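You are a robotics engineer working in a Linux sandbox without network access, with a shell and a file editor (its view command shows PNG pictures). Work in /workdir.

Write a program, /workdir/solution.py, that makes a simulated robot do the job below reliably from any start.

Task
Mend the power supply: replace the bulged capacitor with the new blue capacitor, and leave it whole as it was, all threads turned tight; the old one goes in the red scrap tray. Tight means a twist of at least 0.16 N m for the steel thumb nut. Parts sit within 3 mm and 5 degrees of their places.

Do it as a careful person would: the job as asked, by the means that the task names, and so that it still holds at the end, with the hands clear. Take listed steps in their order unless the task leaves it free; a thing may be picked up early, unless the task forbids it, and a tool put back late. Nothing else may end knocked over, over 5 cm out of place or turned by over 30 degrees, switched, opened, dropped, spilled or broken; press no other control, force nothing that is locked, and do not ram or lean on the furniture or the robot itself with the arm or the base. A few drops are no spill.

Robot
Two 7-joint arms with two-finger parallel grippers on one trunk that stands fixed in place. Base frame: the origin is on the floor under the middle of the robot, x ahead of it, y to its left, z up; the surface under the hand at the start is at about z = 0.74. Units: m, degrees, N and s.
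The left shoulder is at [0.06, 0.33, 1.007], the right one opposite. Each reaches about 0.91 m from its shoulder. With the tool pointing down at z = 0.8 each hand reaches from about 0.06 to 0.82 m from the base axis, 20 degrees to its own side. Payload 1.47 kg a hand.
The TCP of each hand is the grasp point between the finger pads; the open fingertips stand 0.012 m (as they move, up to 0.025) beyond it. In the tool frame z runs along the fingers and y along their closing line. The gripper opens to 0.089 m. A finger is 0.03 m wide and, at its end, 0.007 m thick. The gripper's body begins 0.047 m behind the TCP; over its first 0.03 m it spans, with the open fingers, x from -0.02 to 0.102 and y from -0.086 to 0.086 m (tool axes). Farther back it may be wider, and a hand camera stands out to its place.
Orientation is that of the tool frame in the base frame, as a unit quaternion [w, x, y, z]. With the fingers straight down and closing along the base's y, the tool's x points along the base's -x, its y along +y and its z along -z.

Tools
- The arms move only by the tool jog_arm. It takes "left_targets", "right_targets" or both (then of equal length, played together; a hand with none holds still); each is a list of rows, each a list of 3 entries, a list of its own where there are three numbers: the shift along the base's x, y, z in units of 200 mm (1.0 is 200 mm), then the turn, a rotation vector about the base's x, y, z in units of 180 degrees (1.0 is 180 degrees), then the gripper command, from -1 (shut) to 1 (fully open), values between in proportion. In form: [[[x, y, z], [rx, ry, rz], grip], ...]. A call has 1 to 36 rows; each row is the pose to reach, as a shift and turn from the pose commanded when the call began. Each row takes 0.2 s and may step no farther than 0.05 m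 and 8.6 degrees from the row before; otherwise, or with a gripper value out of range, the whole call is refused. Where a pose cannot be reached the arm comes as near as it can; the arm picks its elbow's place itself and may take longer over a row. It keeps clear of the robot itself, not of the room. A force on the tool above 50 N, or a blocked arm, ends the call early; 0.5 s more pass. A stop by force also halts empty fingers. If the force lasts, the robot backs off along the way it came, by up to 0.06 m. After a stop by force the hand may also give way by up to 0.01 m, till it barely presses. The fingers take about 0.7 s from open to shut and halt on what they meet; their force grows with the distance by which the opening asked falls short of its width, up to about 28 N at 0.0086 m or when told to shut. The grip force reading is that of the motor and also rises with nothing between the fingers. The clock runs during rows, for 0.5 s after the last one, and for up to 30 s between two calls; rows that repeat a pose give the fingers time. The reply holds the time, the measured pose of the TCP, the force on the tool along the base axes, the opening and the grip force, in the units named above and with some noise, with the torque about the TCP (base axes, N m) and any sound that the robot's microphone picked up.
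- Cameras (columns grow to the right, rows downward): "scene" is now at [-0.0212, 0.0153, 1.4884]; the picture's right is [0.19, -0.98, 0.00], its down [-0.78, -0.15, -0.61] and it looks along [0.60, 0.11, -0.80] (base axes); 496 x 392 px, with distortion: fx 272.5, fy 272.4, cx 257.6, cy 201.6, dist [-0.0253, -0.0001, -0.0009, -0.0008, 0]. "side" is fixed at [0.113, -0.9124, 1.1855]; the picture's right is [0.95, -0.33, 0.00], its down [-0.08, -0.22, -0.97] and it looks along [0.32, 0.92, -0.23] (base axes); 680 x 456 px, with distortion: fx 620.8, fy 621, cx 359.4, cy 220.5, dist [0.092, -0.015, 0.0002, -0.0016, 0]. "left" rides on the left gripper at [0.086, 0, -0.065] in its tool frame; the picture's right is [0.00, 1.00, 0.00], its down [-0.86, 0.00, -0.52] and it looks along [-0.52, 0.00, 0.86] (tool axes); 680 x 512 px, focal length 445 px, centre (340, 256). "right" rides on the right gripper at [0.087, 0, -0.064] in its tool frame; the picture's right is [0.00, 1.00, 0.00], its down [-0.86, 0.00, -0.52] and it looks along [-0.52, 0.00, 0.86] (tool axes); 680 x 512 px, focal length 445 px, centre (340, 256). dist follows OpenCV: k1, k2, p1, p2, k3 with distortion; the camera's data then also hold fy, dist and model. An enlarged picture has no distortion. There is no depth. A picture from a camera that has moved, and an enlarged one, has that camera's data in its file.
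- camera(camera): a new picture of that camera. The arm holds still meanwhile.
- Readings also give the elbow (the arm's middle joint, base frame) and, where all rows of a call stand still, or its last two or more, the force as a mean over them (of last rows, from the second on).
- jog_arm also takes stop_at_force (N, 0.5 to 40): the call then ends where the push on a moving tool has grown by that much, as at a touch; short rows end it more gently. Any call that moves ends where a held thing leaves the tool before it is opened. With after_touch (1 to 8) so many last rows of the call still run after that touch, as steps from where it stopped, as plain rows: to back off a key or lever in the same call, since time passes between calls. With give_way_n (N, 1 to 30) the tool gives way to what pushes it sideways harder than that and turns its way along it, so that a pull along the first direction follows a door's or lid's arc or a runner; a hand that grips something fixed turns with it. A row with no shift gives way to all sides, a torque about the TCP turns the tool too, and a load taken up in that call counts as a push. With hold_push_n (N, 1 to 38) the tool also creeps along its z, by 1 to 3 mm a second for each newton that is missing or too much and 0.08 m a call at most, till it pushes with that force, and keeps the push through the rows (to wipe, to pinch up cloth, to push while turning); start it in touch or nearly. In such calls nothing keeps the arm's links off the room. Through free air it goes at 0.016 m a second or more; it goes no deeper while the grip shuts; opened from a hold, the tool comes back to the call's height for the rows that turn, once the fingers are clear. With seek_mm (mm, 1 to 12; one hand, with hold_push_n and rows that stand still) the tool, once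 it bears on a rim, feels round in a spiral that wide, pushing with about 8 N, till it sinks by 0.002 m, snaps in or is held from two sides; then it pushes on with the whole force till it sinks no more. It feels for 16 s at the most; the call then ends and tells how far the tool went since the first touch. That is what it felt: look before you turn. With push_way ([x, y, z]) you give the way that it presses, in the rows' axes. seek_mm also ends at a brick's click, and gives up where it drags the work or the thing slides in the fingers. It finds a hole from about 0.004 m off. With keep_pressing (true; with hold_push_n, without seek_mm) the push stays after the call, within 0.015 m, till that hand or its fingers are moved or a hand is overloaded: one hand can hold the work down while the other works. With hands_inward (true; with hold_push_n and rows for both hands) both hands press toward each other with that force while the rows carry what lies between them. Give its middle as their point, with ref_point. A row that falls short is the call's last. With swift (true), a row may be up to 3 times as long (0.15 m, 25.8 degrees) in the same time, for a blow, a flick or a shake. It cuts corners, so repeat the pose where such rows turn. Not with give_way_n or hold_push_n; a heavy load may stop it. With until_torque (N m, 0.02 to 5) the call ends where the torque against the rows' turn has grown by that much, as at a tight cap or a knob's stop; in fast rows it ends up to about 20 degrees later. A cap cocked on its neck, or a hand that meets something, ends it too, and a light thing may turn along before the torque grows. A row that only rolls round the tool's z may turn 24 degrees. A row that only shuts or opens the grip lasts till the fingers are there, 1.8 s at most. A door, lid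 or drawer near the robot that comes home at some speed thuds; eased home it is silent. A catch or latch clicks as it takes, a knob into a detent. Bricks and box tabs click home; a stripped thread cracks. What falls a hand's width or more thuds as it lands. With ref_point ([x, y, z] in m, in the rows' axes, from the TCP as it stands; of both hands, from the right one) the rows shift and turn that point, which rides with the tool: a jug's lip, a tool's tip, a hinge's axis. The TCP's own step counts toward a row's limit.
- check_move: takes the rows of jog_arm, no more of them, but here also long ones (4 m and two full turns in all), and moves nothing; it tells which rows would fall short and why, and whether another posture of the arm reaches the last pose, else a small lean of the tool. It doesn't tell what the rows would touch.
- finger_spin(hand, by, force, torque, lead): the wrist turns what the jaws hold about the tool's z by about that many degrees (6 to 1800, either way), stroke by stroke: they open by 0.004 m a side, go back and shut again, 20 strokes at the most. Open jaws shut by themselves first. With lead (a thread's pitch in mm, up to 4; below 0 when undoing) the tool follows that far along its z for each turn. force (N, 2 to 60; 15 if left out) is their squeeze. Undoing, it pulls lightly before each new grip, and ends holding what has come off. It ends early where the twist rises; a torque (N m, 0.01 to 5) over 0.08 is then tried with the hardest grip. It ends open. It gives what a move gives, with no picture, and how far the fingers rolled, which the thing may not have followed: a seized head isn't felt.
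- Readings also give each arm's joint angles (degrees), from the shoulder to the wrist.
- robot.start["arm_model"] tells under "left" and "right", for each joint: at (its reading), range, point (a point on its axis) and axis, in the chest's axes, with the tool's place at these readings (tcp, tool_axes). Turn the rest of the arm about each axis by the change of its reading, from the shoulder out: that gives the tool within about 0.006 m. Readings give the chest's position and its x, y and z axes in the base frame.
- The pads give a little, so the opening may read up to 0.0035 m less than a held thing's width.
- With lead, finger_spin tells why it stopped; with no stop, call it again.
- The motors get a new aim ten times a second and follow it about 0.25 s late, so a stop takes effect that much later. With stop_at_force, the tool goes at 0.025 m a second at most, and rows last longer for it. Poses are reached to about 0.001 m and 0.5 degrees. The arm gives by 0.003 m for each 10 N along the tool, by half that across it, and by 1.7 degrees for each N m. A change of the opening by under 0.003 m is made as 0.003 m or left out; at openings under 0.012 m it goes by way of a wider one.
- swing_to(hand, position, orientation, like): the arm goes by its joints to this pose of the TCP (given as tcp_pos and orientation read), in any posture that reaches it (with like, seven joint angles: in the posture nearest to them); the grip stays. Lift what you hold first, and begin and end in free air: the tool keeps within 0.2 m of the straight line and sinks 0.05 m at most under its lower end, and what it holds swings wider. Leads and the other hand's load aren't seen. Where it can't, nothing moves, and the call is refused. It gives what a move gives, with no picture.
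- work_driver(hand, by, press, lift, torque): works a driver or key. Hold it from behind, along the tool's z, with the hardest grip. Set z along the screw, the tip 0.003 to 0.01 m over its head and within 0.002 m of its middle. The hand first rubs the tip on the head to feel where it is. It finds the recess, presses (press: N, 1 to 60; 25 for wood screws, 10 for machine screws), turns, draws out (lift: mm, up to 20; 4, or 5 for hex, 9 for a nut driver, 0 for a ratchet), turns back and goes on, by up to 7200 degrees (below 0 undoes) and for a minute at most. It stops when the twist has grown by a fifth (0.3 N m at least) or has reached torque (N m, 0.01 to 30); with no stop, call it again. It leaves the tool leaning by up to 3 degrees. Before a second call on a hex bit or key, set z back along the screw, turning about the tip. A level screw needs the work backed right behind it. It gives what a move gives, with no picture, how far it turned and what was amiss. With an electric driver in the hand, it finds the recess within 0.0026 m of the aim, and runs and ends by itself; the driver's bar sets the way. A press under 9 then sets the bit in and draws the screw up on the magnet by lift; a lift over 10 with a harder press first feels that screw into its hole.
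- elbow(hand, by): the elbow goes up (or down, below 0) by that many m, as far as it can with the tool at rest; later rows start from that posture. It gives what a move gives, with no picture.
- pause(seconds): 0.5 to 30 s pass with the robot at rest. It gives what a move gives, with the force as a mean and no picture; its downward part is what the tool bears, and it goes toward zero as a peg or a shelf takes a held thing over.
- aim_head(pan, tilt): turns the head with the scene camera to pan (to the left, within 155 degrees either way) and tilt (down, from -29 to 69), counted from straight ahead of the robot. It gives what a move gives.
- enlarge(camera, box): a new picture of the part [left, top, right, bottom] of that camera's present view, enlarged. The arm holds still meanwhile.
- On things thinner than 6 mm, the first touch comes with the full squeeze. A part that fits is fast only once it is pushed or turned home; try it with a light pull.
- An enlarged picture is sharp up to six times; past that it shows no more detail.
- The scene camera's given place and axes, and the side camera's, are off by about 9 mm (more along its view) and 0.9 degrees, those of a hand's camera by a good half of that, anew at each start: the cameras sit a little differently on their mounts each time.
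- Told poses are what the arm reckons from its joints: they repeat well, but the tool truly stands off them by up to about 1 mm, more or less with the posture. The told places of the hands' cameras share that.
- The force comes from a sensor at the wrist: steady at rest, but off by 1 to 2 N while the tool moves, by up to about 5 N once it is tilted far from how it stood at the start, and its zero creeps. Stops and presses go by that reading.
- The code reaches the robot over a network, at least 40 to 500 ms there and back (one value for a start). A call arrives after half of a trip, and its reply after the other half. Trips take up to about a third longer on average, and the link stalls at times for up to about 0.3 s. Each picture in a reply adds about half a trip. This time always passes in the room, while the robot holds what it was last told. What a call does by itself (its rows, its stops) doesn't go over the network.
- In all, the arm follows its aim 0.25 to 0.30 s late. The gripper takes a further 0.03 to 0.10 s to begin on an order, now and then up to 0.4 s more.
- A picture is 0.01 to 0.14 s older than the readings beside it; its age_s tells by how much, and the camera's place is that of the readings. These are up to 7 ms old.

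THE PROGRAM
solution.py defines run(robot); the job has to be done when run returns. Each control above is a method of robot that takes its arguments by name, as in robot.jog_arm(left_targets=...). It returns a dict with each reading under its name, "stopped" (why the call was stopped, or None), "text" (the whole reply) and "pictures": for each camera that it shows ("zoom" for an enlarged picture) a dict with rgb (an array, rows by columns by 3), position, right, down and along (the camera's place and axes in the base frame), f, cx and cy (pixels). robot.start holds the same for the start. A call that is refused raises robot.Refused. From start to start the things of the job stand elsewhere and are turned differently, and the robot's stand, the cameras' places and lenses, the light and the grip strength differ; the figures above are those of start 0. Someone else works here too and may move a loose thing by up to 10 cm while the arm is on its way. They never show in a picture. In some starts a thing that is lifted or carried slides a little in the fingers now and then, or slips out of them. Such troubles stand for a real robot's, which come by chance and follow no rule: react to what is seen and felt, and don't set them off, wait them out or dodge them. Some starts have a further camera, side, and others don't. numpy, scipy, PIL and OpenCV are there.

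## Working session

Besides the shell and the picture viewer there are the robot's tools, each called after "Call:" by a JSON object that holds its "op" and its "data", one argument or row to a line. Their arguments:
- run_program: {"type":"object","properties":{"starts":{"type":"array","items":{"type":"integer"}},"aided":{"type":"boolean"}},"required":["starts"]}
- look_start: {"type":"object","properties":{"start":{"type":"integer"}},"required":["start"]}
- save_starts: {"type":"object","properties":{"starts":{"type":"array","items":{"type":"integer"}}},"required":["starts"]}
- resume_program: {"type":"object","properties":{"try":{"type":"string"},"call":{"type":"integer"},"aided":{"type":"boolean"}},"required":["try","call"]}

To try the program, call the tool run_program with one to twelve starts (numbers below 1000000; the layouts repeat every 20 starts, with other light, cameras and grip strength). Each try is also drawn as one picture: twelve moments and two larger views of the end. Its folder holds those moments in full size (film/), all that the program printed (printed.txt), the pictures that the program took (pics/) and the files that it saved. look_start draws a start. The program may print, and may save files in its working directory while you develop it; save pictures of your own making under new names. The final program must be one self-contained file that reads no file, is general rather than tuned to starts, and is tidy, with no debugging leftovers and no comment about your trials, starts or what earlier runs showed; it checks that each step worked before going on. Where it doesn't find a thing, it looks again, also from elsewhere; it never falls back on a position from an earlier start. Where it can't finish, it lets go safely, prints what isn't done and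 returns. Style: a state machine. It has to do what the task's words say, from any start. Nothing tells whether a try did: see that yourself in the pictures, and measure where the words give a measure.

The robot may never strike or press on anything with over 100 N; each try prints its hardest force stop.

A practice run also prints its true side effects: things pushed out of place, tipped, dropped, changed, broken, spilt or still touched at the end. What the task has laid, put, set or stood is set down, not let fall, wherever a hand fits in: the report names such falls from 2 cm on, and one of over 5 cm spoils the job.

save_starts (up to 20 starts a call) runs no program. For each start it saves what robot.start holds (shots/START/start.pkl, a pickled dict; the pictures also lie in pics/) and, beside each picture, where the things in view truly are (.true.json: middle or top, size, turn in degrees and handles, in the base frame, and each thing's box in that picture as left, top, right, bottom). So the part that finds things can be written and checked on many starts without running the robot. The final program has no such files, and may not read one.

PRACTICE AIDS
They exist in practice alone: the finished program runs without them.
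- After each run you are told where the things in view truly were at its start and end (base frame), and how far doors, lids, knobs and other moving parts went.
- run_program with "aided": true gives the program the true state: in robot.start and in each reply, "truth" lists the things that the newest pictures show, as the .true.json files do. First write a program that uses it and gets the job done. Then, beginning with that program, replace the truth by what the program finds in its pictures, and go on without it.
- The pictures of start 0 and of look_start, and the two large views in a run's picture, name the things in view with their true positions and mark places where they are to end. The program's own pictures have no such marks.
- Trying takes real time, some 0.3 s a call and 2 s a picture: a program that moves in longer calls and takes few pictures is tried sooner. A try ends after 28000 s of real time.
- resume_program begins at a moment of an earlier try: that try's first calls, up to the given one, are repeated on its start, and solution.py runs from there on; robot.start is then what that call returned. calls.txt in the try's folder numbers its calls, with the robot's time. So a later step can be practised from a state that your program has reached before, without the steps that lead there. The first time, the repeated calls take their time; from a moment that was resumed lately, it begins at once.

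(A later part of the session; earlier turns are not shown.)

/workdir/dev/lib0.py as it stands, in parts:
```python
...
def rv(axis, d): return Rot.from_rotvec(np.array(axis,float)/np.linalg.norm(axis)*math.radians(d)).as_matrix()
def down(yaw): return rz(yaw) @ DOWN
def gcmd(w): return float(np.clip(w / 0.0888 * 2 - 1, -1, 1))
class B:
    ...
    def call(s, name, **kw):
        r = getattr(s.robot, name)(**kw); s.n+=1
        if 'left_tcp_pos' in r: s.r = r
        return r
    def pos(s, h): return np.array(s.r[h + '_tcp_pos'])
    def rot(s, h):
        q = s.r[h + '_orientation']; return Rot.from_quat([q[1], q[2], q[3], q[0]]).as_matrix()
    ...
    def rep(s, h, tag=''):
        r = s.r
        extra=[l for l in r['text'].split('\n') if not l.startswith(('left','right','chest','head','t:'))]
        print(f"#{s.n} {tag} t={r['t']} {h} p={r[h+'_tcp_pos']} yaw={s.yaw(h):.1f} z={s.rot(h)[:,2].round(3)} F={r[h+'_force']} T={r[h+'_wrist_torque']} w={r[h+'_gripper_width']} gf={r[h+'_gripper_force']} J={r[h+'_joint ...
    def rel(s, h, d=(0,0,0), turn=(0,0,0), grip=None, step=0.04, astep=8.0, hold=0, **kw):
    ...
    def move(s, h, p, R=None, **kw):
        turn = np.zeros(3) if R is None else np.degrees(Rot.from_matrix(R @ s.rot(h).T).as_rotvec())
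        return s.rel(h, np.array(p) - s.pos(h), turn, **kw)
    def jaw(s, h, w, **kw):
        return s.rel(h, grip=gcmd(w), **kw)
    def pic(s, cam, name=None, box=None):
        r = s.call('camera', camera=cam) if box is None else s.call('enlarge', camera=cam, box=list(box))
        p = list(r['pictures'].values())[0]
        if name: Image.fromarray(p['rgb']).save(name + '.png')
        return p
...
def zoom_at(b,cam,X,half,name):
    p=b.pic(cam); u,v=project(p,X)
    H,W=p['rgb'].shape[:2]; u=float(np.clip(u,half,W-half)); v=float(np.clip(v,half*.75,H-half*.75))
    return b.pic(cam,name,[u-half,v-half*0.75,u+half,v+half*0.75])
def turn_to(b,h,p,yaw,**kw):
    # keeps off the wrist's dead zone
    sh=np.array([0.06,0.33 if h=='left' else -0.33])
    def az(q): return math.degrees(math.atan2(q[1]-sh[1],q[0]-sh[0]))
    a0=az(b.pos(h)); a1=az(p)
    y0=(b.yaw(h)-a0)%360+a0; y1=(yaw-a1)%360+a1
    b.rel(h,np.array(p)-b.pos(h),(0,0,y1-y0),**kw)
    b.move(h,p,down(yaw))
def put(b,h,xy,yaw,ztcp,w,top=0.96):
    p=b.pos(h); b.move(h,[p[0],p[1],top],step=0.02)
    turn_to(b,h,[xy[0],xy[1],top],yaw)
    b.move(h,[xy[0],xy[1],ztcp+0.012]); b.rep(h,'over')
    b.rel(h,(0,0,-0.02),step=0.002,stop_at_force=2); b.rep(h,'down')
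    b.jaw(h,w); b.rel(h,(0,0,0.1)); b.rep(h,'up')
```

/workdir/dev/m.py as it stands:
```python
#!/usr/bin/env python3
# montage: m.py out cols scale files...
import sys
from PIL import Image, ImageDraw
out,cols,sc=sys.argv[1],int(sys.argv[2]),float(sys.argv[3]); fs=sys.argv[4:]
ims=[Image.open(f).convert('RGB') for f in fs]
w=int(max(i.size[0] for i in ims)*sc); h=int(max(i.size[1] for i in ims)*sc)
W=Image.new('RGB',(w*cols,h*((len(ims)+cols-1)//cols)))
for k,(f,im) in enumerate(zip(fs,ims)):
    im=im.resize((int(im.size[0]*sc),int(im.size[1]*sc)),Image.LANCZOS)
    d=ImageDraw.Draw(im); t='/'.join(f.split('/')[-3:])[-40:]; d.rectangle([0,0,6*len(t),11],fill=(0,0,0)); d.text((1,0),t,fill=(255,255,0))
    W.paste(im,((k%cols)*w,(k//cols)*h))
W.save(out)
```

View /workdir/dev/v.png

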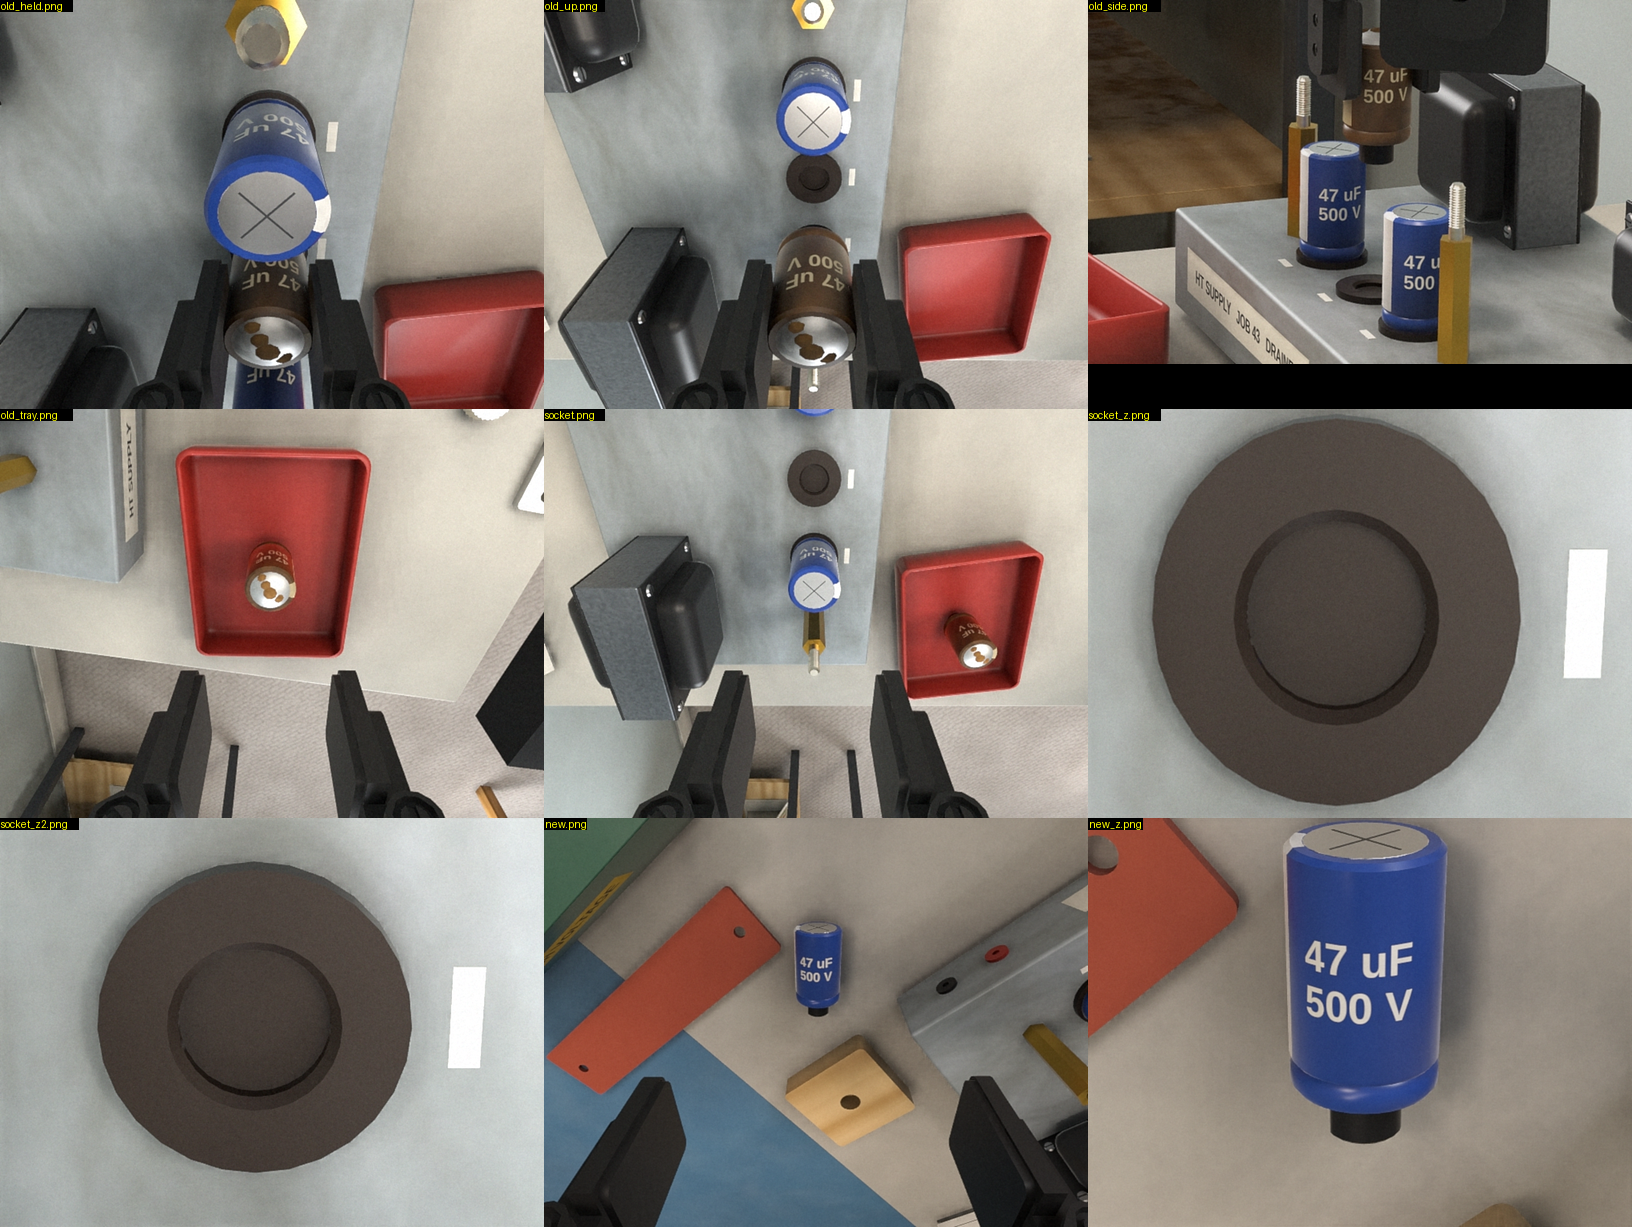

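```bash
cd /workdir
cat > dev/rect.py <<'EOF'
import pickle,json,glob,numpy as np,cv2
def truth(i):
    th={}
    for f in glob.glob(f'/workdir/shots/{i}/pics/*.true.json'):
        for t in json.load(open(f))['things']:
            if 'centre' in t: th[t['name']]=t
    return th
def proj(p,X):
    d=X-p['position']; z=d@p['along']; x=d@p['right']/z; y=d@p['down']/z
    if 'dist' in p:
        k1,k2,p1,p2,k3=p['dist']; r=x*x+y*y; g=1+k1*r+k2*r*r+k3*r**3
        x,y=x*g+2*p1*x*y+p2*(r+2*x*x), y*g+p1*(r+2*y*y)+2*p2*x*y
    return p['cx']+p['f']*x, p['cy']+p.get('fy',p['f'])*y
if __name__=='__main__':
    tiles=[];caps=[]
    for i in range(20):
        d=pickle.load(open(f'/workdir/shots/{i}/start.pkl','rb')); T=truth(i)
        print(i,[(c,p['rgb'].shape[:2],p['f'],p['cx'],p['cy'],p.get('dist')) for c,p in d['pictures'].items() if c in('left',)], 'side' in d['pictures'], d['pictures']['scene']['f'])
        c=T['green capacitor cover']; a=np.radians(c['yaw']); e=np.array([np.cos(a),np.sin(a),0]); n=np.array([-e[1],e[0],0])
        U,V=np.meshgrid(np.arange(-0.3,0.6,0.0025),np.arange(0.35,-0.4,-0.0025))
        X=np.array([*c['centre'][:2],0.74])+U[...,None]*e+V[...,None]*n
        p=d['pictures']['scene']; u,v=proj(p,X)
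        im=cv2.remap(p['rgb'],u.astype('f4'),v.astype('f4'),cv2.INTER_LINEAR)
        im[140,::8]=255; im[::8,120]=255; im[260,::8]=255;im[::8,40]=255
        tiles.append(im)
        b=T['blue capacitor']; a=np.radians(b['yaw']); e=np.array([np.cos(a),np.sin(a),0]); n=np.array([-e[1],e[0],0])
        U,V=np.meshgrid(np.arange(-0.045,0.045,0.0005),np.arange(0.045,-0.045,-0.0005))
        X=np.array(b['centre'])+U[...,None]*e+V[...,None]*n
        best=None
        for k in ('right','left','scene'):
            p=d['pictures'][k]; u,v=proj(p,np.array(b['centre']))
            if 20<u<660 and 20<v<330 or k=='scene': break
        u,v=proj(p,X); caps.append(cv2.remap(p['rgb'],u.astype('f4'),v.astype('f4'),cv2.INTER_CUBIC))
    A=np.vstack([np.hstack(tiles[r*5:r*5+5]) for r in range(4)]); Bm=np.vstack([np.hstack(caps[r*10:r*10+10]) for r in range(2)])
    cv2.imwrite('/workdir/dev/v.png',np.vstack([A,Bm])[...,::-1])
EOF
python3 dev/rect.py
```

```text
0 [('left', (512, 680), 445.0, 340.0, 256.0, None)] True 272.5
1 [('left', (512, 680), 445.0, 340.0, 256.0, None)] True 266.4
2 [('left', (512, 680), 445.0, 340.0, 256.0, None)] True 274.0
3 [('left', (512, 680), 445.0, 340.0, 256.0, None)] True 220.9
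4 [('left', (512, 680), 445.0, 340.0, 256.0, None)] True 206.5
5 [('left', (512, 680), 445.0, 340.0, 256.0, None)] True 212.3
6 [('left', (512, 680), 445.0, 340.0, 256.0, None)] True 248.7
7 [('left', (512, 680), 445.0, 340.0, 256.0, None)] True 264.7
8 [('left', (512, 680), 445.0, 340.0, 256.0, None)] True 217.3
9 [('left', (512, 680), 445.0, 340.0, 256.0, None)] True 265.2
10 [('left', (512, 680), 445.0, 340.0, 256.0, None)] True 253.6
11 [('left', (512, 680), 445.0, 340.0, 256.0, None)] True 243.3
12 [('left', (512, 680), 445.0, 340.0, 256.0, None)] True 225.4
13 [('left', (512, 680), 445.0, 340.0, 256.0, None)] True 273.7
14 [('left', (512, 680), 445.0, 340.0, 256.0, None)] True 252.8
15 [('left', (512, 680), 445.0, 340.0, 256.0, None)] True 267.0
16 [('left', (512, 680), 445.0, 340.0, 256.0, None)] True 224.5
17 [('left', (512, 680), 445.0, 340.0, 256.0, None)] True 230.5
18 [('left', (512, 680), 445.0, 340.0, 256.0, None)] True 266.8
19 [('left', (512, 680), 445.0, 340.0, 256.0, None)] True 220.9
```

View /workdir/dev/v.png

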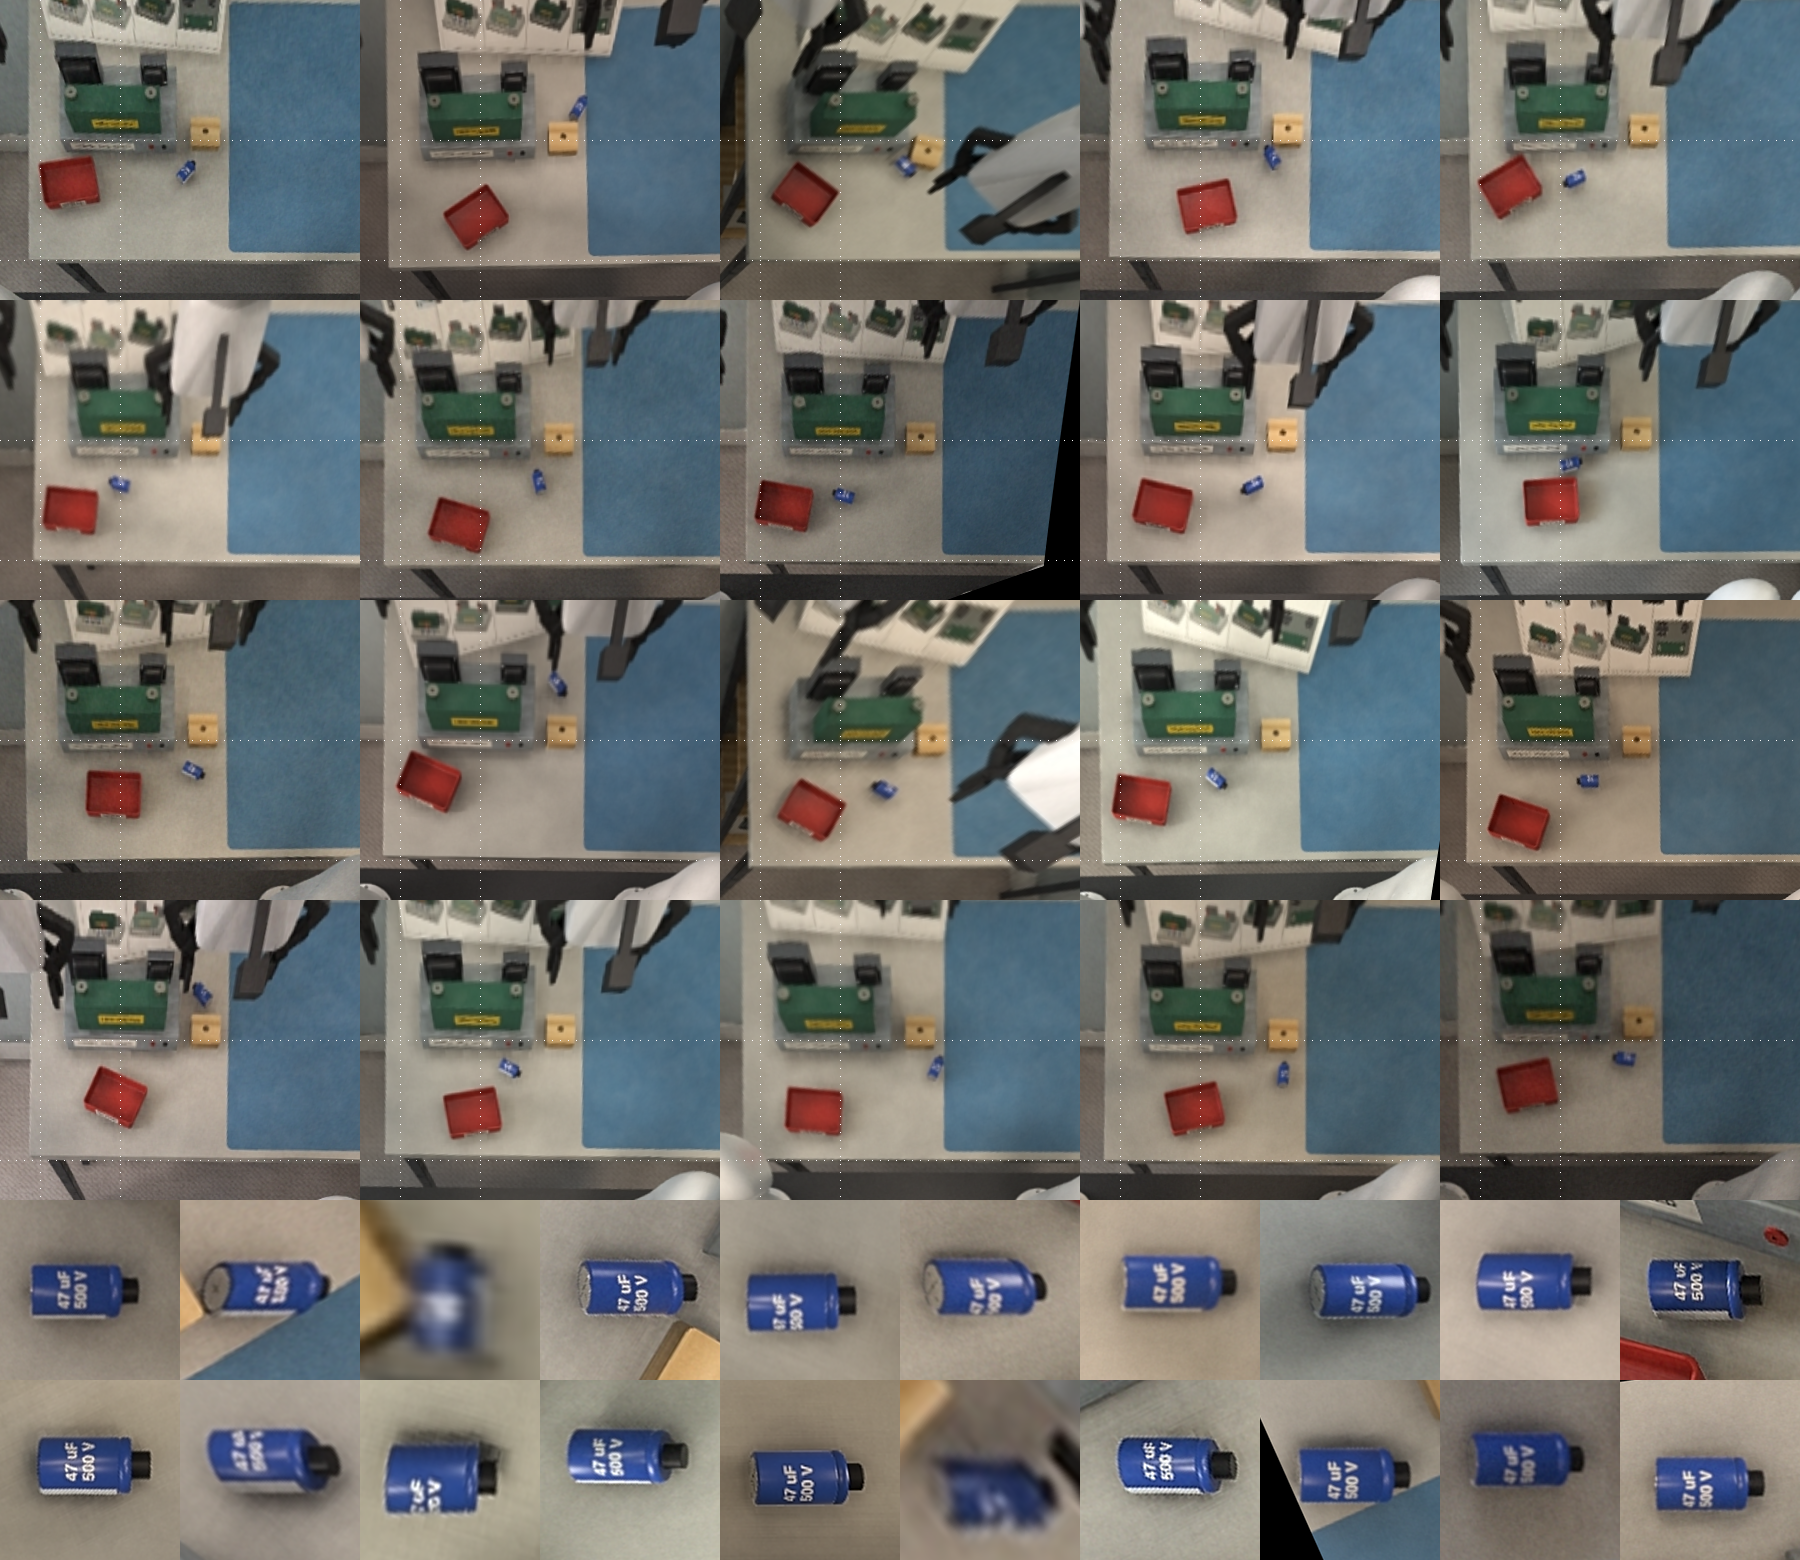

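```bash
cd /workdir; cat > dev/e5.py <<'EOF'
def ortho(b,h,ax,name):
    P=b.pos(h); R=b.rot(h)
    p=zoom_at(b,'side',P+[0,0,0.12],230,None)
    U,V=np.meshgrid(np.arange(-0.15,0.15,0.0006),np.arange(-0.30,0.04,0.0006))
    X=P+U[...,None]*R[:,ax]+V[...,None]*R[:,2]
    d=X-p['position']; z=d@p['along']
    im=cv2.remap(p['rgb'],(p['cx']+p['f']*(d@p['right'])/z).astype('f4'),(p['cy']+p['f']*(d@p['down'])/z).astype('f4'),cv2.INTER_CUBIC)
    im=(255*(im/255.)**0.6).astype('u1')
    for k in np.arange(-0.14,0.15,0.02): im[::3,int(round((k+0.15)/0.0006))]=(255,0,0) if abs(k)<1e-6 else (255,255,0)
    for k in np.arange(-0.30,0.03,0.02): im[int(round((k+0.30)/0.0006)),::3]=(255,0,0) if abs(k)<1e-6 else (255,255,0)
    Image.fromarray(im).save(name+'.png')
def run(robot):
    b=B(robot); h='right'
    b.rel(h,(0,0,0.1))
    P=np.array([0.40,-0.15,1.10]); yaw=math.degrees(math.atan2(0.9124-0.15,0.40-0.113))
    turn_to(b,h,P,yaw-180); ortho(b,h,1,'g_open'); b.jaw(h,0.04); ortho(b,h,1,'g_40'); b.jaw(h,0.027);ortho(b,h,1,'g_27')
    turn_to(b,h,P,yaw-90); ortho(b,h,0,'g_side'); b.rep(h)
    # take the capacitor from above, lay it elsewhere
    c=np.array([0.457,0.005,0.7535]); b.jaw(h,0.045)
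    turn_to(b,h,c+[0,0,0.08],-39); b.move(h,c+[0,0,0.014],step=0.02); b.jaw(h,0); b.rep(h,'held'); b.pic(h,'lying_held')
    put(b,h,(0.45,-0.33),0,0.7675,0.045,top=0.87); b.truth('blue'); b.pic(h,'relaid'); b.rep(h)
EOF
cat dev/lib0.py dev/e5.py > solution.py
```

```text
(no output)
```

Call:
{"op": "resume_program", "data": {
  "try": "007_start0",
  "call": 206,
  "aided": true
}}

```text
start 0: the program ran to its end; ended at 638 s after 30 calls; force stops 0; side effects: none; picture: runs/008_start0/film.png
truly, at the start (base frame, m): green capacitor cover middle [0.545, 0.165, 0.821], turned -90.0 degrees; blue capacitor middle [0.457, 0.005, 0.753], turned -39.0 degrees; steel thumb nut middle [0.545, 0.247, 0.858], turned -90.0 degrees; steel thumb nut middle [0.545, 0.083, 0.858], turned -90.0 degrees; red scrap tray top [0.424, 0.287, 0.744], turned -81.0 degrees; small plywood block middle [0.55, -0.04, 0.749], turned -90.0 degrees; red scrap tray middle [0.424, 0.287, 0.754], turned -81.0 degrees; power supply chassis middle [0.59, 0.165, 0.8], turned -90.0 degrees
truly, at the end (base frame, m): aluminium clamp bar middle [0.271, 0.14, 0.743], turned -90.0 degrees; red insulating strip middle [0.417, -0.092, 0.742], turned -90.0 degrees; green capacitor cover middle [0.324, -0.081, 0.77], turned -91.0 degrees; blue capacitor middle [0.545, 0.211, 0.811], turned -90.0 degrees; blue capacitor middle [0.45, -0.323, 0.754], turned 90.0 degrees; blue capacitor middle [0.545, 0.119, 0.811], turned -90.0 degrees; steel thumb nut middle [0.33, 0.18, 0.747], turned 87.0 degrees; steel thumb nut middle [0.33, 0.1, 0.747], turned -91.0 degrees; bulged capacitor middle [0.425, 0.287, 0.771], turned -80.0 degrees; red scrap tray top [0.424, 0.287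, 0.744], turned -81.0 degrees; red scrap tray middle [0.424, 0.287, 0.754], turned -81.0 degrees; small plywood block middle [0.55, -0.04, 0.749], turned -90.0 degrees; power supply chassis middle [0.59, 0.165, 0.8], turned -90.0 degrees
#15  t=612.1 right p=[0.4002, -0.1504, 1.1001] yaw=-20.5 z=[ 0.001  0.004 -1.   ] F=[-0.1, 0.0, 0.5] T=[0.0, 0.0, 0.0] w=0.0272 gf=0.0 J=[26.4, -17.9, 1.1, 113.4, 0.5, 84.4, -132.1] []
#20 held t=619.2 right p=[0.4569, 0.0056, 0.769] yaw=-38.7 z=[ 0.     0.006 -1.   ] F=[0.6, 0.7, 4.3] T=[-0.01, 0.08, -0.01] w=0.0269 gf=27.8 J=[31.9, 26.8, 8.5, 117.2, -6.0, 36.2, -97.0] []
#26 over t=633.6 right p=[0.4501, -0.331, 0.779] yaw=-0.1 z=[ 0.004 -0.002 -1.   ] F=[0.0, -0.1, 0.7] T=[0.02, -0.02, 0.0] w=0.0269 gf=27.7 J=[-115.0, -14.9, 117.9, 144.7, 26.4, 30.6, 160.7] []
#27 down t=635.6 right p=[0.45, -0.3311, 0.7689] yaw=-0.1 z=[ 0.004 -0.004 -1.   ] F=[0.2, -0.3, 0.9] T=[0.01, 0.02, 0.01] w=0.0269 gf=27.9 J=[-117.7, -17.2, 121.2, 144.4, 30.3, 29.8, 157.9] ['stopped in row 7 (right hand): the force on the tool changed by as muc']
#29 up t=638.1 right p=[0.4496, -0.3309, 0.8691] yaw=-0.1 z=[ 0.008 -0.002 -1.   ] F=[-0.3, 0.1, 0.4] T=[-0.02, -0.02, 0.0] w=0.0451 gf=0.0 J=[-70.0, -19.5, 69.1, 141.4, 24.7, 48.1, 161.1] []
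   T {'name': 'blue capacitor', 'centre': [0.545, 0.211, 0.811], 'size': [0.027, 0.027, 0.054], 'yaw': -90.0, 'tilt': 0, 'foot_top_z': [0.784, 0.838]}
   T {'name': 'blue capacitor', 'centre': [0.45, -0.323, 0.754], 'size': [0.027, 0.027, 0.054], 'yaw': 90.0, 'tilt': 90, 'foot_top_z': [0.735, 0.772]}
   T {'name': 'blue capacitor', 'centre': [0.545, 0.119, 0.811], 'size': [0.027, 0.027, 0.054], 'yaw': -90.0, 'tilt': 0, 'foot_top_z': [0.784, 0.838]}
#30  t=638.1 right p=[0.4496, -0.3309, 0.8691] yaw=-0.1 z=[ 0.008 -0.002 -1.   ] F=[-0.3, 0.1, 0.4] T=[-0.02, -0.02, 0.0] w=0.0451 gf=0.0 J=[-70.0, -19.5, 69.1, 141.4, 24.7, 48.1, 161.1] []
```

```bash
cd /workdir/runs/008_start0; ../../dev/m.py ../../dev/v.png 4 1 g_open.png g_40.png g_27.png g_side.png; python3 -c "
from PIL import Image
W=Image.new('RGB',(2000,567))
for i,n in enumerate(['g_open','g_40','g_27','g_side']): W.paste(Image.open(n+'.png'),(500*i,0))
W.save('../../dev/v.png')"; cat calls.txt | tail -1
```

```text
236 638.2 s camera
```

View /workdir/dev/v.png

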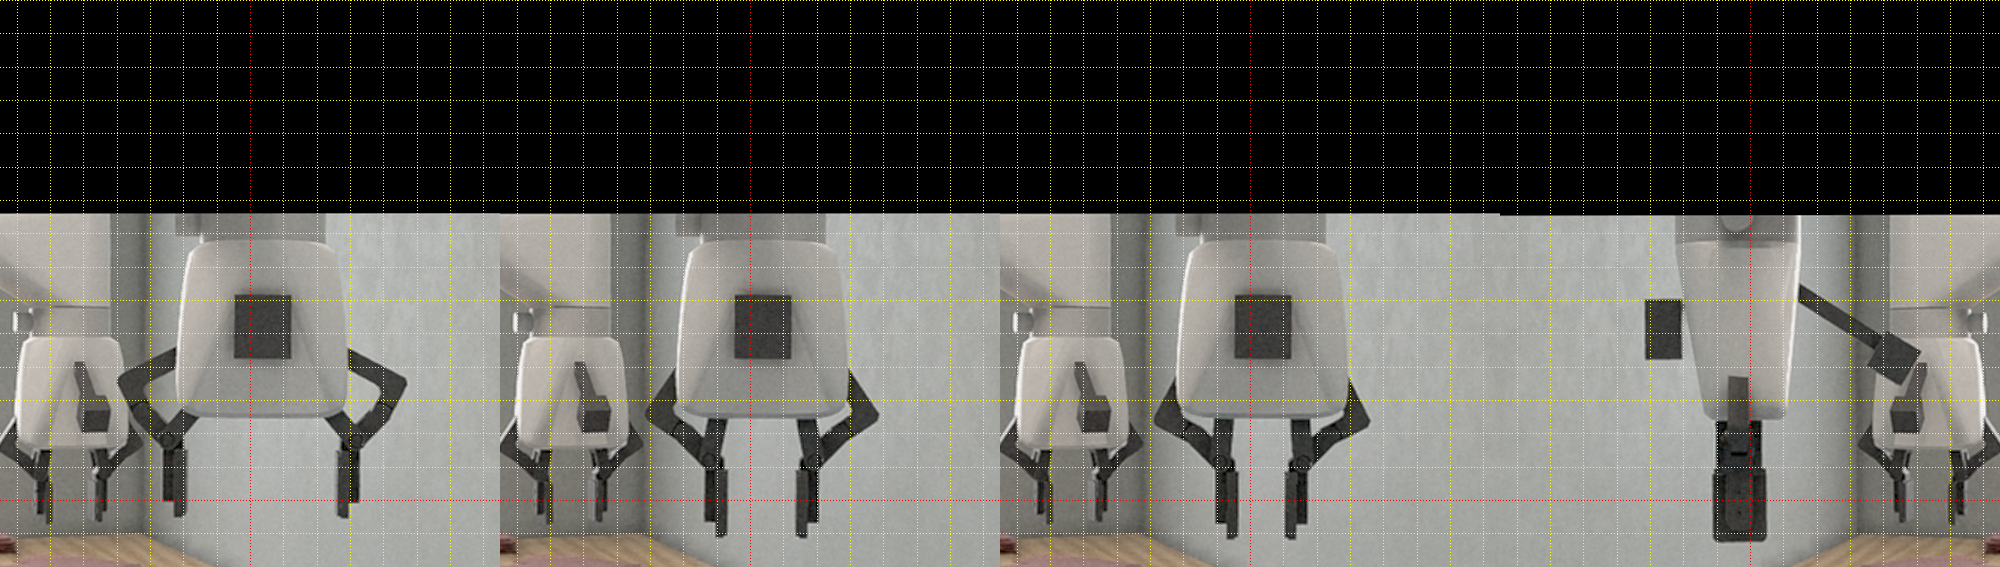

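```bash
cd /workdir
cat > dev/e6.py <<'EOF'
def cap(b):
    t=[x for x in b.r['truth'] if x['name']=='blue capacitor' and x['centre'][1]<0][0]; print('   cap',t['centre'],t['yaw'],t['tilt']); return np.array(t['centre'])
def run(robot):
    b=B(robot); h='right'; b.grip[h]=gcmd(0.045)
    b.call('pause',seconds=3); b.pic(h); c=cap(b)
    b.rel(h,(0,0,0.12))
    R=down(-90); q=Rot.from_matrix(R).as_quat()
    b.call('swing_to',hand=h,position=[0.45,-0.323,0.98],orientation=[q[3],q[0],q[1],q[2]],like=[0,0,0,120,0,60,-90]); b.rep(h,'swing')
    print(b.call('check_move',right_targets=[[[0,0,-0.5],[0,0,0],1],[[2.5,0,-0.5],[0,0,0],1]])['text'])
    # cap lies along x, plug to +x; lay it along -y (top toward -y)
    turn_to(b,h,c+[0,0,0.08],180); b.pic(h); c=cap(b); b.move(h,c+[0.005,0,0.014],step=0.02); b.jaw(h,0); b.rep(h,'held')
    b.rel(h,(0,0,0.05)); turn_to(b,h,[0.45,-0.36,0.80],-90); b.rel(h,(0,0,-0.02)); b.rel(h,(0,0,-0.02),step=0.002,stop_at_force=2); b.rep(h,'down')
    b.pic(h); cap(b); b.jaw(h,0.0305); b.pic(h); cap(b);  b.call('pause',seconds=1);b.pic(h); cap(b); b.jaw(h,0.04);b.pic(h); cap(b); b.rel(h,(0,0,0.08)); b.pic(h); cap(b); b.call('pause',seconds=3); b.pic(h); c=cap(b)
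    a=np.array([0,-1.,0]) # plug -> top
    R=rv(np.cross([0,0,1],a),45)@down(-90)
    G=c+a*0.005; T=G-R[:,2]*0.021
    b.move(h,T-R[:,2]*0.05,R); b.rep(h,'tilt'); b.pic(h,'t0'); b.move(h,T,R,step=0.01); b.rep(h,'at'); b.pic(h,'t1'); b.jaw(h,0); b.rep(h,'held'); zoom_at(b,'side',c,120,'t_side')
    b.rel(h,(0,0,0.08)); b.pic(h,'t2'); cap(b)
    R2=rv(np.cross([0,0,1],a),-90)@R
    S=np.array([0.45,-0.36,0.74+0.032])
    T=S-R2[:,2]*0.021
    b.move(h,T+[0,0,0.06],R2); b.move(h,T+[0,0,0.008],R2); b.rep(h,'over'); b.pic(h,'t3'); cap(b); zoom_at(b,'side',S,120,'t_side2')
    b.rel(h,(0,0,-0.016),step=0.002,stop_at_force=2); b.rep(h,'down'); b.jaw(h,0.04); b.pic(h); cap(b); b.rel(h,-R2[:,2]*0.06); b.pic(h,'t4'); c=cap(b)
    b.move(h,c+[0,0,0.1],down(-90)); b.pic(h,'t5'); zoom_at(b,h,c+[0,0,0.027],70,'t6'); b.rep(h)
EOF
cat dev/lib0.py dev/e6.py > solution.py
```

```text
(no output)
```

Call:
{"op": "resume_program", "data": {
  "try": "008_start0",
  "call": 236,
  "aided": true
}}

```text
start 0: the program ran to its end; ended at 694 s after 49 calls; force stops 0; side effects: none; picture: runs/009_start0/film.png
truly, at the start (base frame, m): green capacitor cover middle [0.545, 0.165, 0.821], turned -90.0 degrees; blue capacitor middle [0.457, 0.005, 0.753], turned -39.0 degrees; steel thumb nut middle [0.545, 0.247, 0.858], turned -90.0 degrees; steel thumb nut middle [0.545, 0.083, 0.858], turned -90.0 degrees; red scrap tray top [0.424, 0.287, 0.744], turned -81.0 degrees; small plywood block middle [0.55, -0.04, 0.749], turned -90.0 degrees; red scrap tray middle [0.424, 0.287, 0.754], turned -81.0 degrees; power supply chassis middle [0.59, 0.165, 0.8], turned -90.0 degrees
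truly, at the end (base frame, m): aluminium clamp bar middle [0.271, 0.14, 0.743], turned -90.0 degrees; red insulating strip middle [0.417, -0.092, 0.742], turned -90.0 degrees; green capacitor cover middle [0.324, -0.081, 0.77], turned -91.0 degrees; blue capacitor middle [0.545, 0.211, 0.811], turned -90.0 degrees; blue capacitor middle [0.449, -0.359, 0.767], turned 129.0 degrees; blue capacitor middle [0.545, 0.119, 0.811], turned -90.0 degrees; steel thumb nut middle [0.33, 0.18, 0.747], turned 87.0 degrees; steel thumb nut middle [0.33, 0.1, 0.747], turned -91.0 degrees; bulged capacitor middle [0.425, 0.287, 0.771], turned -80.0 degrees; red scrap tray top [0.424, 0.287, 0.744], turned -81.0 degrees; red scrap tray middle [0.424, 0.287, 0.754], turned -81.0 degrees; small plywood block middle [0.55, -0.04, 0.749], turned -90.0 degrees; power supply chassis middle [0.59, 0.165, 0.8], turned -90.0 degrees
   cap [0.45, -0.323, 0.754] 90.0 90
#4 swing t=649.0 right p=[0.4507, -0.3228, 0.9791] yaw=-90.0 z=[ 0.     0.003 -1.   ] F=[0.1, 0.0, 0.0] T=[0.0, 0.03, 0.0] w=0.0451 gf=0.0 J=[-1.1, -15.6, 1.9, 131.0, 0.7, 64.5, -89.6] []
right hand would fall short: row 2 (row 2: the arm is stretched; short by 0.176 m and 0.0 degrees; no clear posture reaches the last pose from here)
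   cap [0.45, -0.323, 0.754] 90.0 90
#10 held t=655.6 right p=[0.455, -0.3232, 0.7681] yaw=-180.0 z=[ 0.    -0.002 -1.   ] F=[0.3, 0.1, 0.5] T=[-0.01, 0.05, 0.0] w=0.0264 gf=27.6 J=[-8.0, 9.3, 8.6, 144.6, -3.3, 26.3, 3.5] []
#15 down t=663.7 right p=[0.4497, -0.36, 0.7681] yaw=-89.8 z=[ 0.001 -0.007 -1.   ] F=[0.2, -0.1, 0.6] T=[0.01, 0.05, 0.01] w=0.0264 gf=27.8 J=[-12.2, 8.6, 7.6, 145.6, -3.4, 25.9, -91.9] ['stopped in row 8 (right hand): the force on the tool changed by as muc']
   cap [0.45, -0.365, 0.753] 180.0 90
   cap [0.451, -0.365, 0.753] -180.0 90
   cap [0.45, -0.365, 0.754] -180.0 90
   cap [0.449, -0.365, 0.754] -180.0 90
   cap [0.449, -0.365, 0.754] -180.0 90
   cap [0.449, -0.365, 0.754] -180.0 90
#27 tilt t=674.9 right p=[0.4497, -0.4207, 0.8047] yaw=-89.9 z=[ 0.003  0.708 -0.706] F=[0.0, 1.0, 2.4] T=[-0.36, 0.01, -0.01] w=0.04 gf=0.1 J=[-29.3, 21.0, -3.1, 124.1, 41.1, 69.2, -149.6] []
#29 at t=677.9 right p=[0.4487, -0.3849, 0.7685] yaw=-90.3 z=[-0.003  0.707 -0.707] F=[-0.5, 0.7, 2.6] T=[-0.33, -0.05, -0.06] w=0.04 gf=0.1 J=[-26.9, 23.7, -0.5, 127.8, 45.2, 62.4, -151.1] []
#31 held t=679.5 right p=[0.4487, -0.3858, 0.7685] yaw=-90.3 z=[-0.003  0.707 -0.707] F=[-0.3, 0.8, 2.7] T=[-0.34, -0.07, -0.06] w=0.0269 gf=27.9 J=[-26.9, 23.8, -0.5, 127.7, 45.1, 62.5, -151.1] []
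   cap [0.448, -0.364, 0.834] -180.0 90
#37 over t=686.4 right p=[0.4498, -0.345, 0.7943] yaw=-90.0 z=[ 0.003 -0.701 -0.713] F=[-1.0, -2.1, -0.6] T=[0.21, -0.1, 0.12] w=0.0269 gf=27.7 J=[-1.9, 16.8, 20.4, 134.3, -55.7, 63.2, -30.2] []
   cap [0.45, -0.36, 0.774] 129.0 1
#41 down t=689.0 right p=[0.4496, -0.3447, 0.7878] yaw=-89.9 z=[ 0.001 -0.701 -0.713] F=[-0.7, -2.1, 0.0] T=[0.2, -0.1, 0.11] w=0.0269 gf=28.2 J=[-1.8, 17.9, 20.2, 134.1, -56.4, 62.8, -29.3] ['stopped in row 5 (right hand): the force on the tool changed by as muc']
   cap [0.449, -0.359, 0.767] 129.0 0
   cap [0.449, -0.359, 0.767] 129.0 0
#49  t=693.5 right p=[0.4489, -0.3584, 0.8668] yaw=-89.8 z=[ 0.    -0.003 -1.   ] F=[0.1, 0.1, 0.6] T=[0.0, 0.01, 0.0] w=0.0403 gf=0.1 J=[-13.2, -6.6, 9.1, 142.1, 1.3, 44.4, -95.1] []
```

```bash
cd /workdir/runs/009_start0; ../../dev/m.py ../../dev/v.png 4 0.65 t0.png t2.png t_side.png t3.png t_side2.png t4.png t5.png t6.png;  cat calls.txt | tail -1; head -12 printed.txt | cut -c1-250
```

```text
285 694.2 s enlarge
   cap [0.45, -0.323, 0.754] 90.0 90
#4 swing t=649.0 right p=[0.4507, -0.3228, 0.9791] yaw=-90.0 z=[ 0.     0.003 -1.   ] F=[0.1, 0.0, 0.0] T=[0.0, 0.03, 0.0] w=0.0451 gf=0.0 J=[-1.1, -15.6, 1.9, 131.0, 0.7, 64.5, -89.6] []
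right hand would fall short: row 2 (row 2: the arm is stretched; short by 0.176 m and 0.0 degrees; no clear posture reaches the last pose from here)
   cap [0.45, -0.323, 0.754] 90.0 90
#10 held t=655.6 right p=[0.455, -0.3232, 0.7681] yaw=-180.0 z=[ 0.    -0.002 -1.   ] F=[0.3, 0.1, 0.5] T=[-0.01, 0.05, 0.0] w=0.0264 gf=27.6 J=[-8.0, 9.3, 8.6, 144.6, -3.3, 26.3, 3.5] []
#15 down t=663.7 right p=[0.4497, -0.36, 0.7681] yaw=-89.8 z=[ 0.001 -0.007 -1.   ] F=[0.2, -0.1, 0.6] T=[0.01, 0.05, 0.01] w=0.0264 gf=27.8 J=[-12.2, 8.6, 7.6, 145.6, -3.4, 25.9, -91.9] ['stopped in row 8 (right hand): the force on the tool changed 
   cap [0.45, -0.365, 0.753] 180.0 90
   cap [0.451, -0.365, 0.753] -180.0 90
   cap [0.45, -0.365, 0.754] -180.0 90
   cap [0.449, -0.365, 0.754] -180.0 90
   cap [0.449, -0.365, 0.754] -180.0 90
   cap [0.449, -0.365, 0.754] -180.0 90
```

View /workdir/dev/v.png

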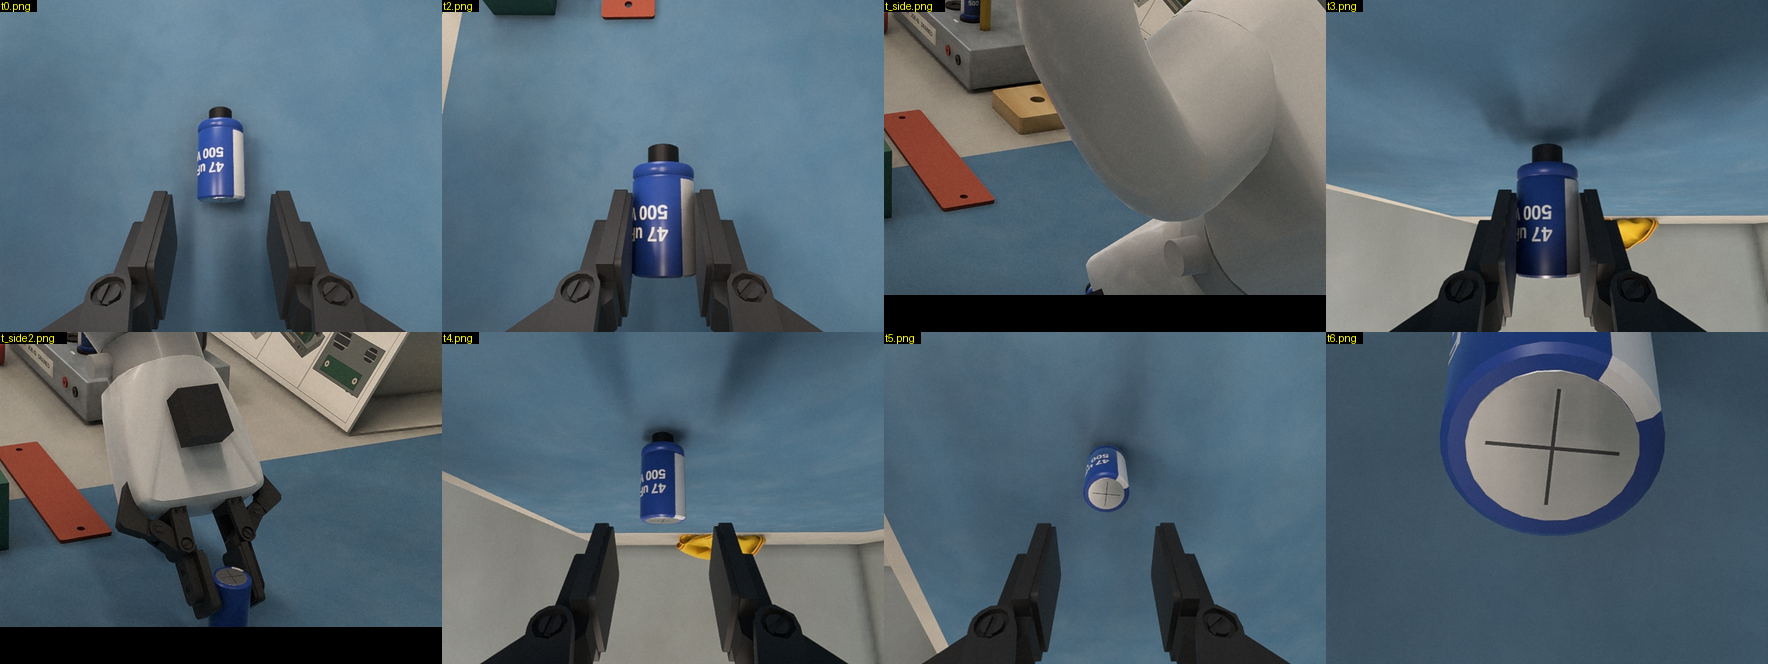

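```bash
cd /workdir
cat > dev/e7.py <<'EOF'
def tr(b,key,near=None):
    t=[x for x in b.r['truth'] if key in x['name'] and 'centre' in x]
    if near is not None: t.sort(key=lambda x:np.linalg.norm(np.array(x['centre'])-near))
    t=t[0]; print('   T',key,t['centre'],t['yaw'],t['tilt']); return np.array(t['centre']),t['yaw']
def fine(b,h,p,R):
    for i in range(3):
        b.move(h,p,R)
        if np.linalg.norm(b.pos(h)-p)<0.0004: break
def run(robot):
    b=B(robot); h='right'; b.grip[h]=gcmd(0.04)
    c=np.array([0.449,-0.359,0.794])
    turn_to(b,h,c+[0,0,0.06],-231); b.move(h,c,step=0.02); b.jaw(h,0); b.rel(h,(0,0,0.11)); b.pic(h,'i0')
    s=np.array([0.545,0.165,0.838])
    turn_to(b,h,s+[0,0,0.06],-90); fine(b,h,s+[0,0,0.014],down(-90)); b.rep(h,'over'); b.pic(h,'i1'); tr(b,'blue',s)
    b.rel(h,(0,0,-0.02),step=0.001,stop_at_force=4); b.rep(h,'touch')
    for i in range(10):
        r=b.rel(h,(0,0,-0.0012)); b.rep(h,'push')
        if 'click' in r['text'] or r[h+'_force'][2]>25: break
    b.pic(h); tr(b,'blue',s)
    b.jaw(h,0.04); b.rel(h,(0,0,0.1)); b.pic(h,'i2'); tr(b,'blue',s)
    b.move(h,[0.4,-0.3,1.05])
    h='left'; b.grip[h]=gcmd(0.04)
    for key,w,tip,zb,off in (('bar',0.028,0.0248,0.838,0.0),('strip',0.047,0.0234,0.844,0.0018),('cover',0.056,0.0218+0.038,0.791,0.0)):
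        b.pic('scene'); b.pic('side'); c,y=tr(b,key)
        b.jaw(h,w+0.012)
        turn_to(b,h,[c[0],c[1],0.93],y+180); z=0.74+tip+0.0008
        b.move(h,[c[0],c[1],z+0.01]); fine(b,h,np.array([c[0],c[1],z]),down(y+180)); b.jaw(h,0); b.rep(h,key)
        b.move(h,[c[0],c[1],0.95]); b.move(h,[0.545,0.165,0.95],down(90)); 
        fine(b,h,np.array([0.545+off,0.165,zb+z-0.74+0.027]),down(90)); b.pic(h,'r_'+key); tr(b,key)
        b.rel(h,(0,0,-0.034),step=0.002,stop_at_force=3); b.rep(h,'down %.4f'%(zb+z-0.74)); b.jaw(h,w+0.012); b.rel(h,(0,0,0.08)); b.pic(h); tr(b,key)
    c,y=tr(b,'nut',np.array([0.33,0.18,0.75])); b.jaw(h,0.04)
    turn_to(b,h,[c[0],c[1],0.93],180); fine(b,h,np.array([c[0],c[1],0.7675]),down(180)); b.jaw(h,0); b.rel(h,(0,0,0.16))
    turn_to(b,h,[0.545,0.247,0.93],-50); fine(b,h,np.array([0.545,0.247,0.892]),down(-50))
    b.rel(h,(0,0,-0.012),step=0.001,stop_at_force=3); b.rep(h,'on stud'); b.pic(h,'n0'); tr(b,'nut',b.pos(h))
EOF
cat dev/lib0.py dev/e7.py > solution.py
```

```text
(no output)
```

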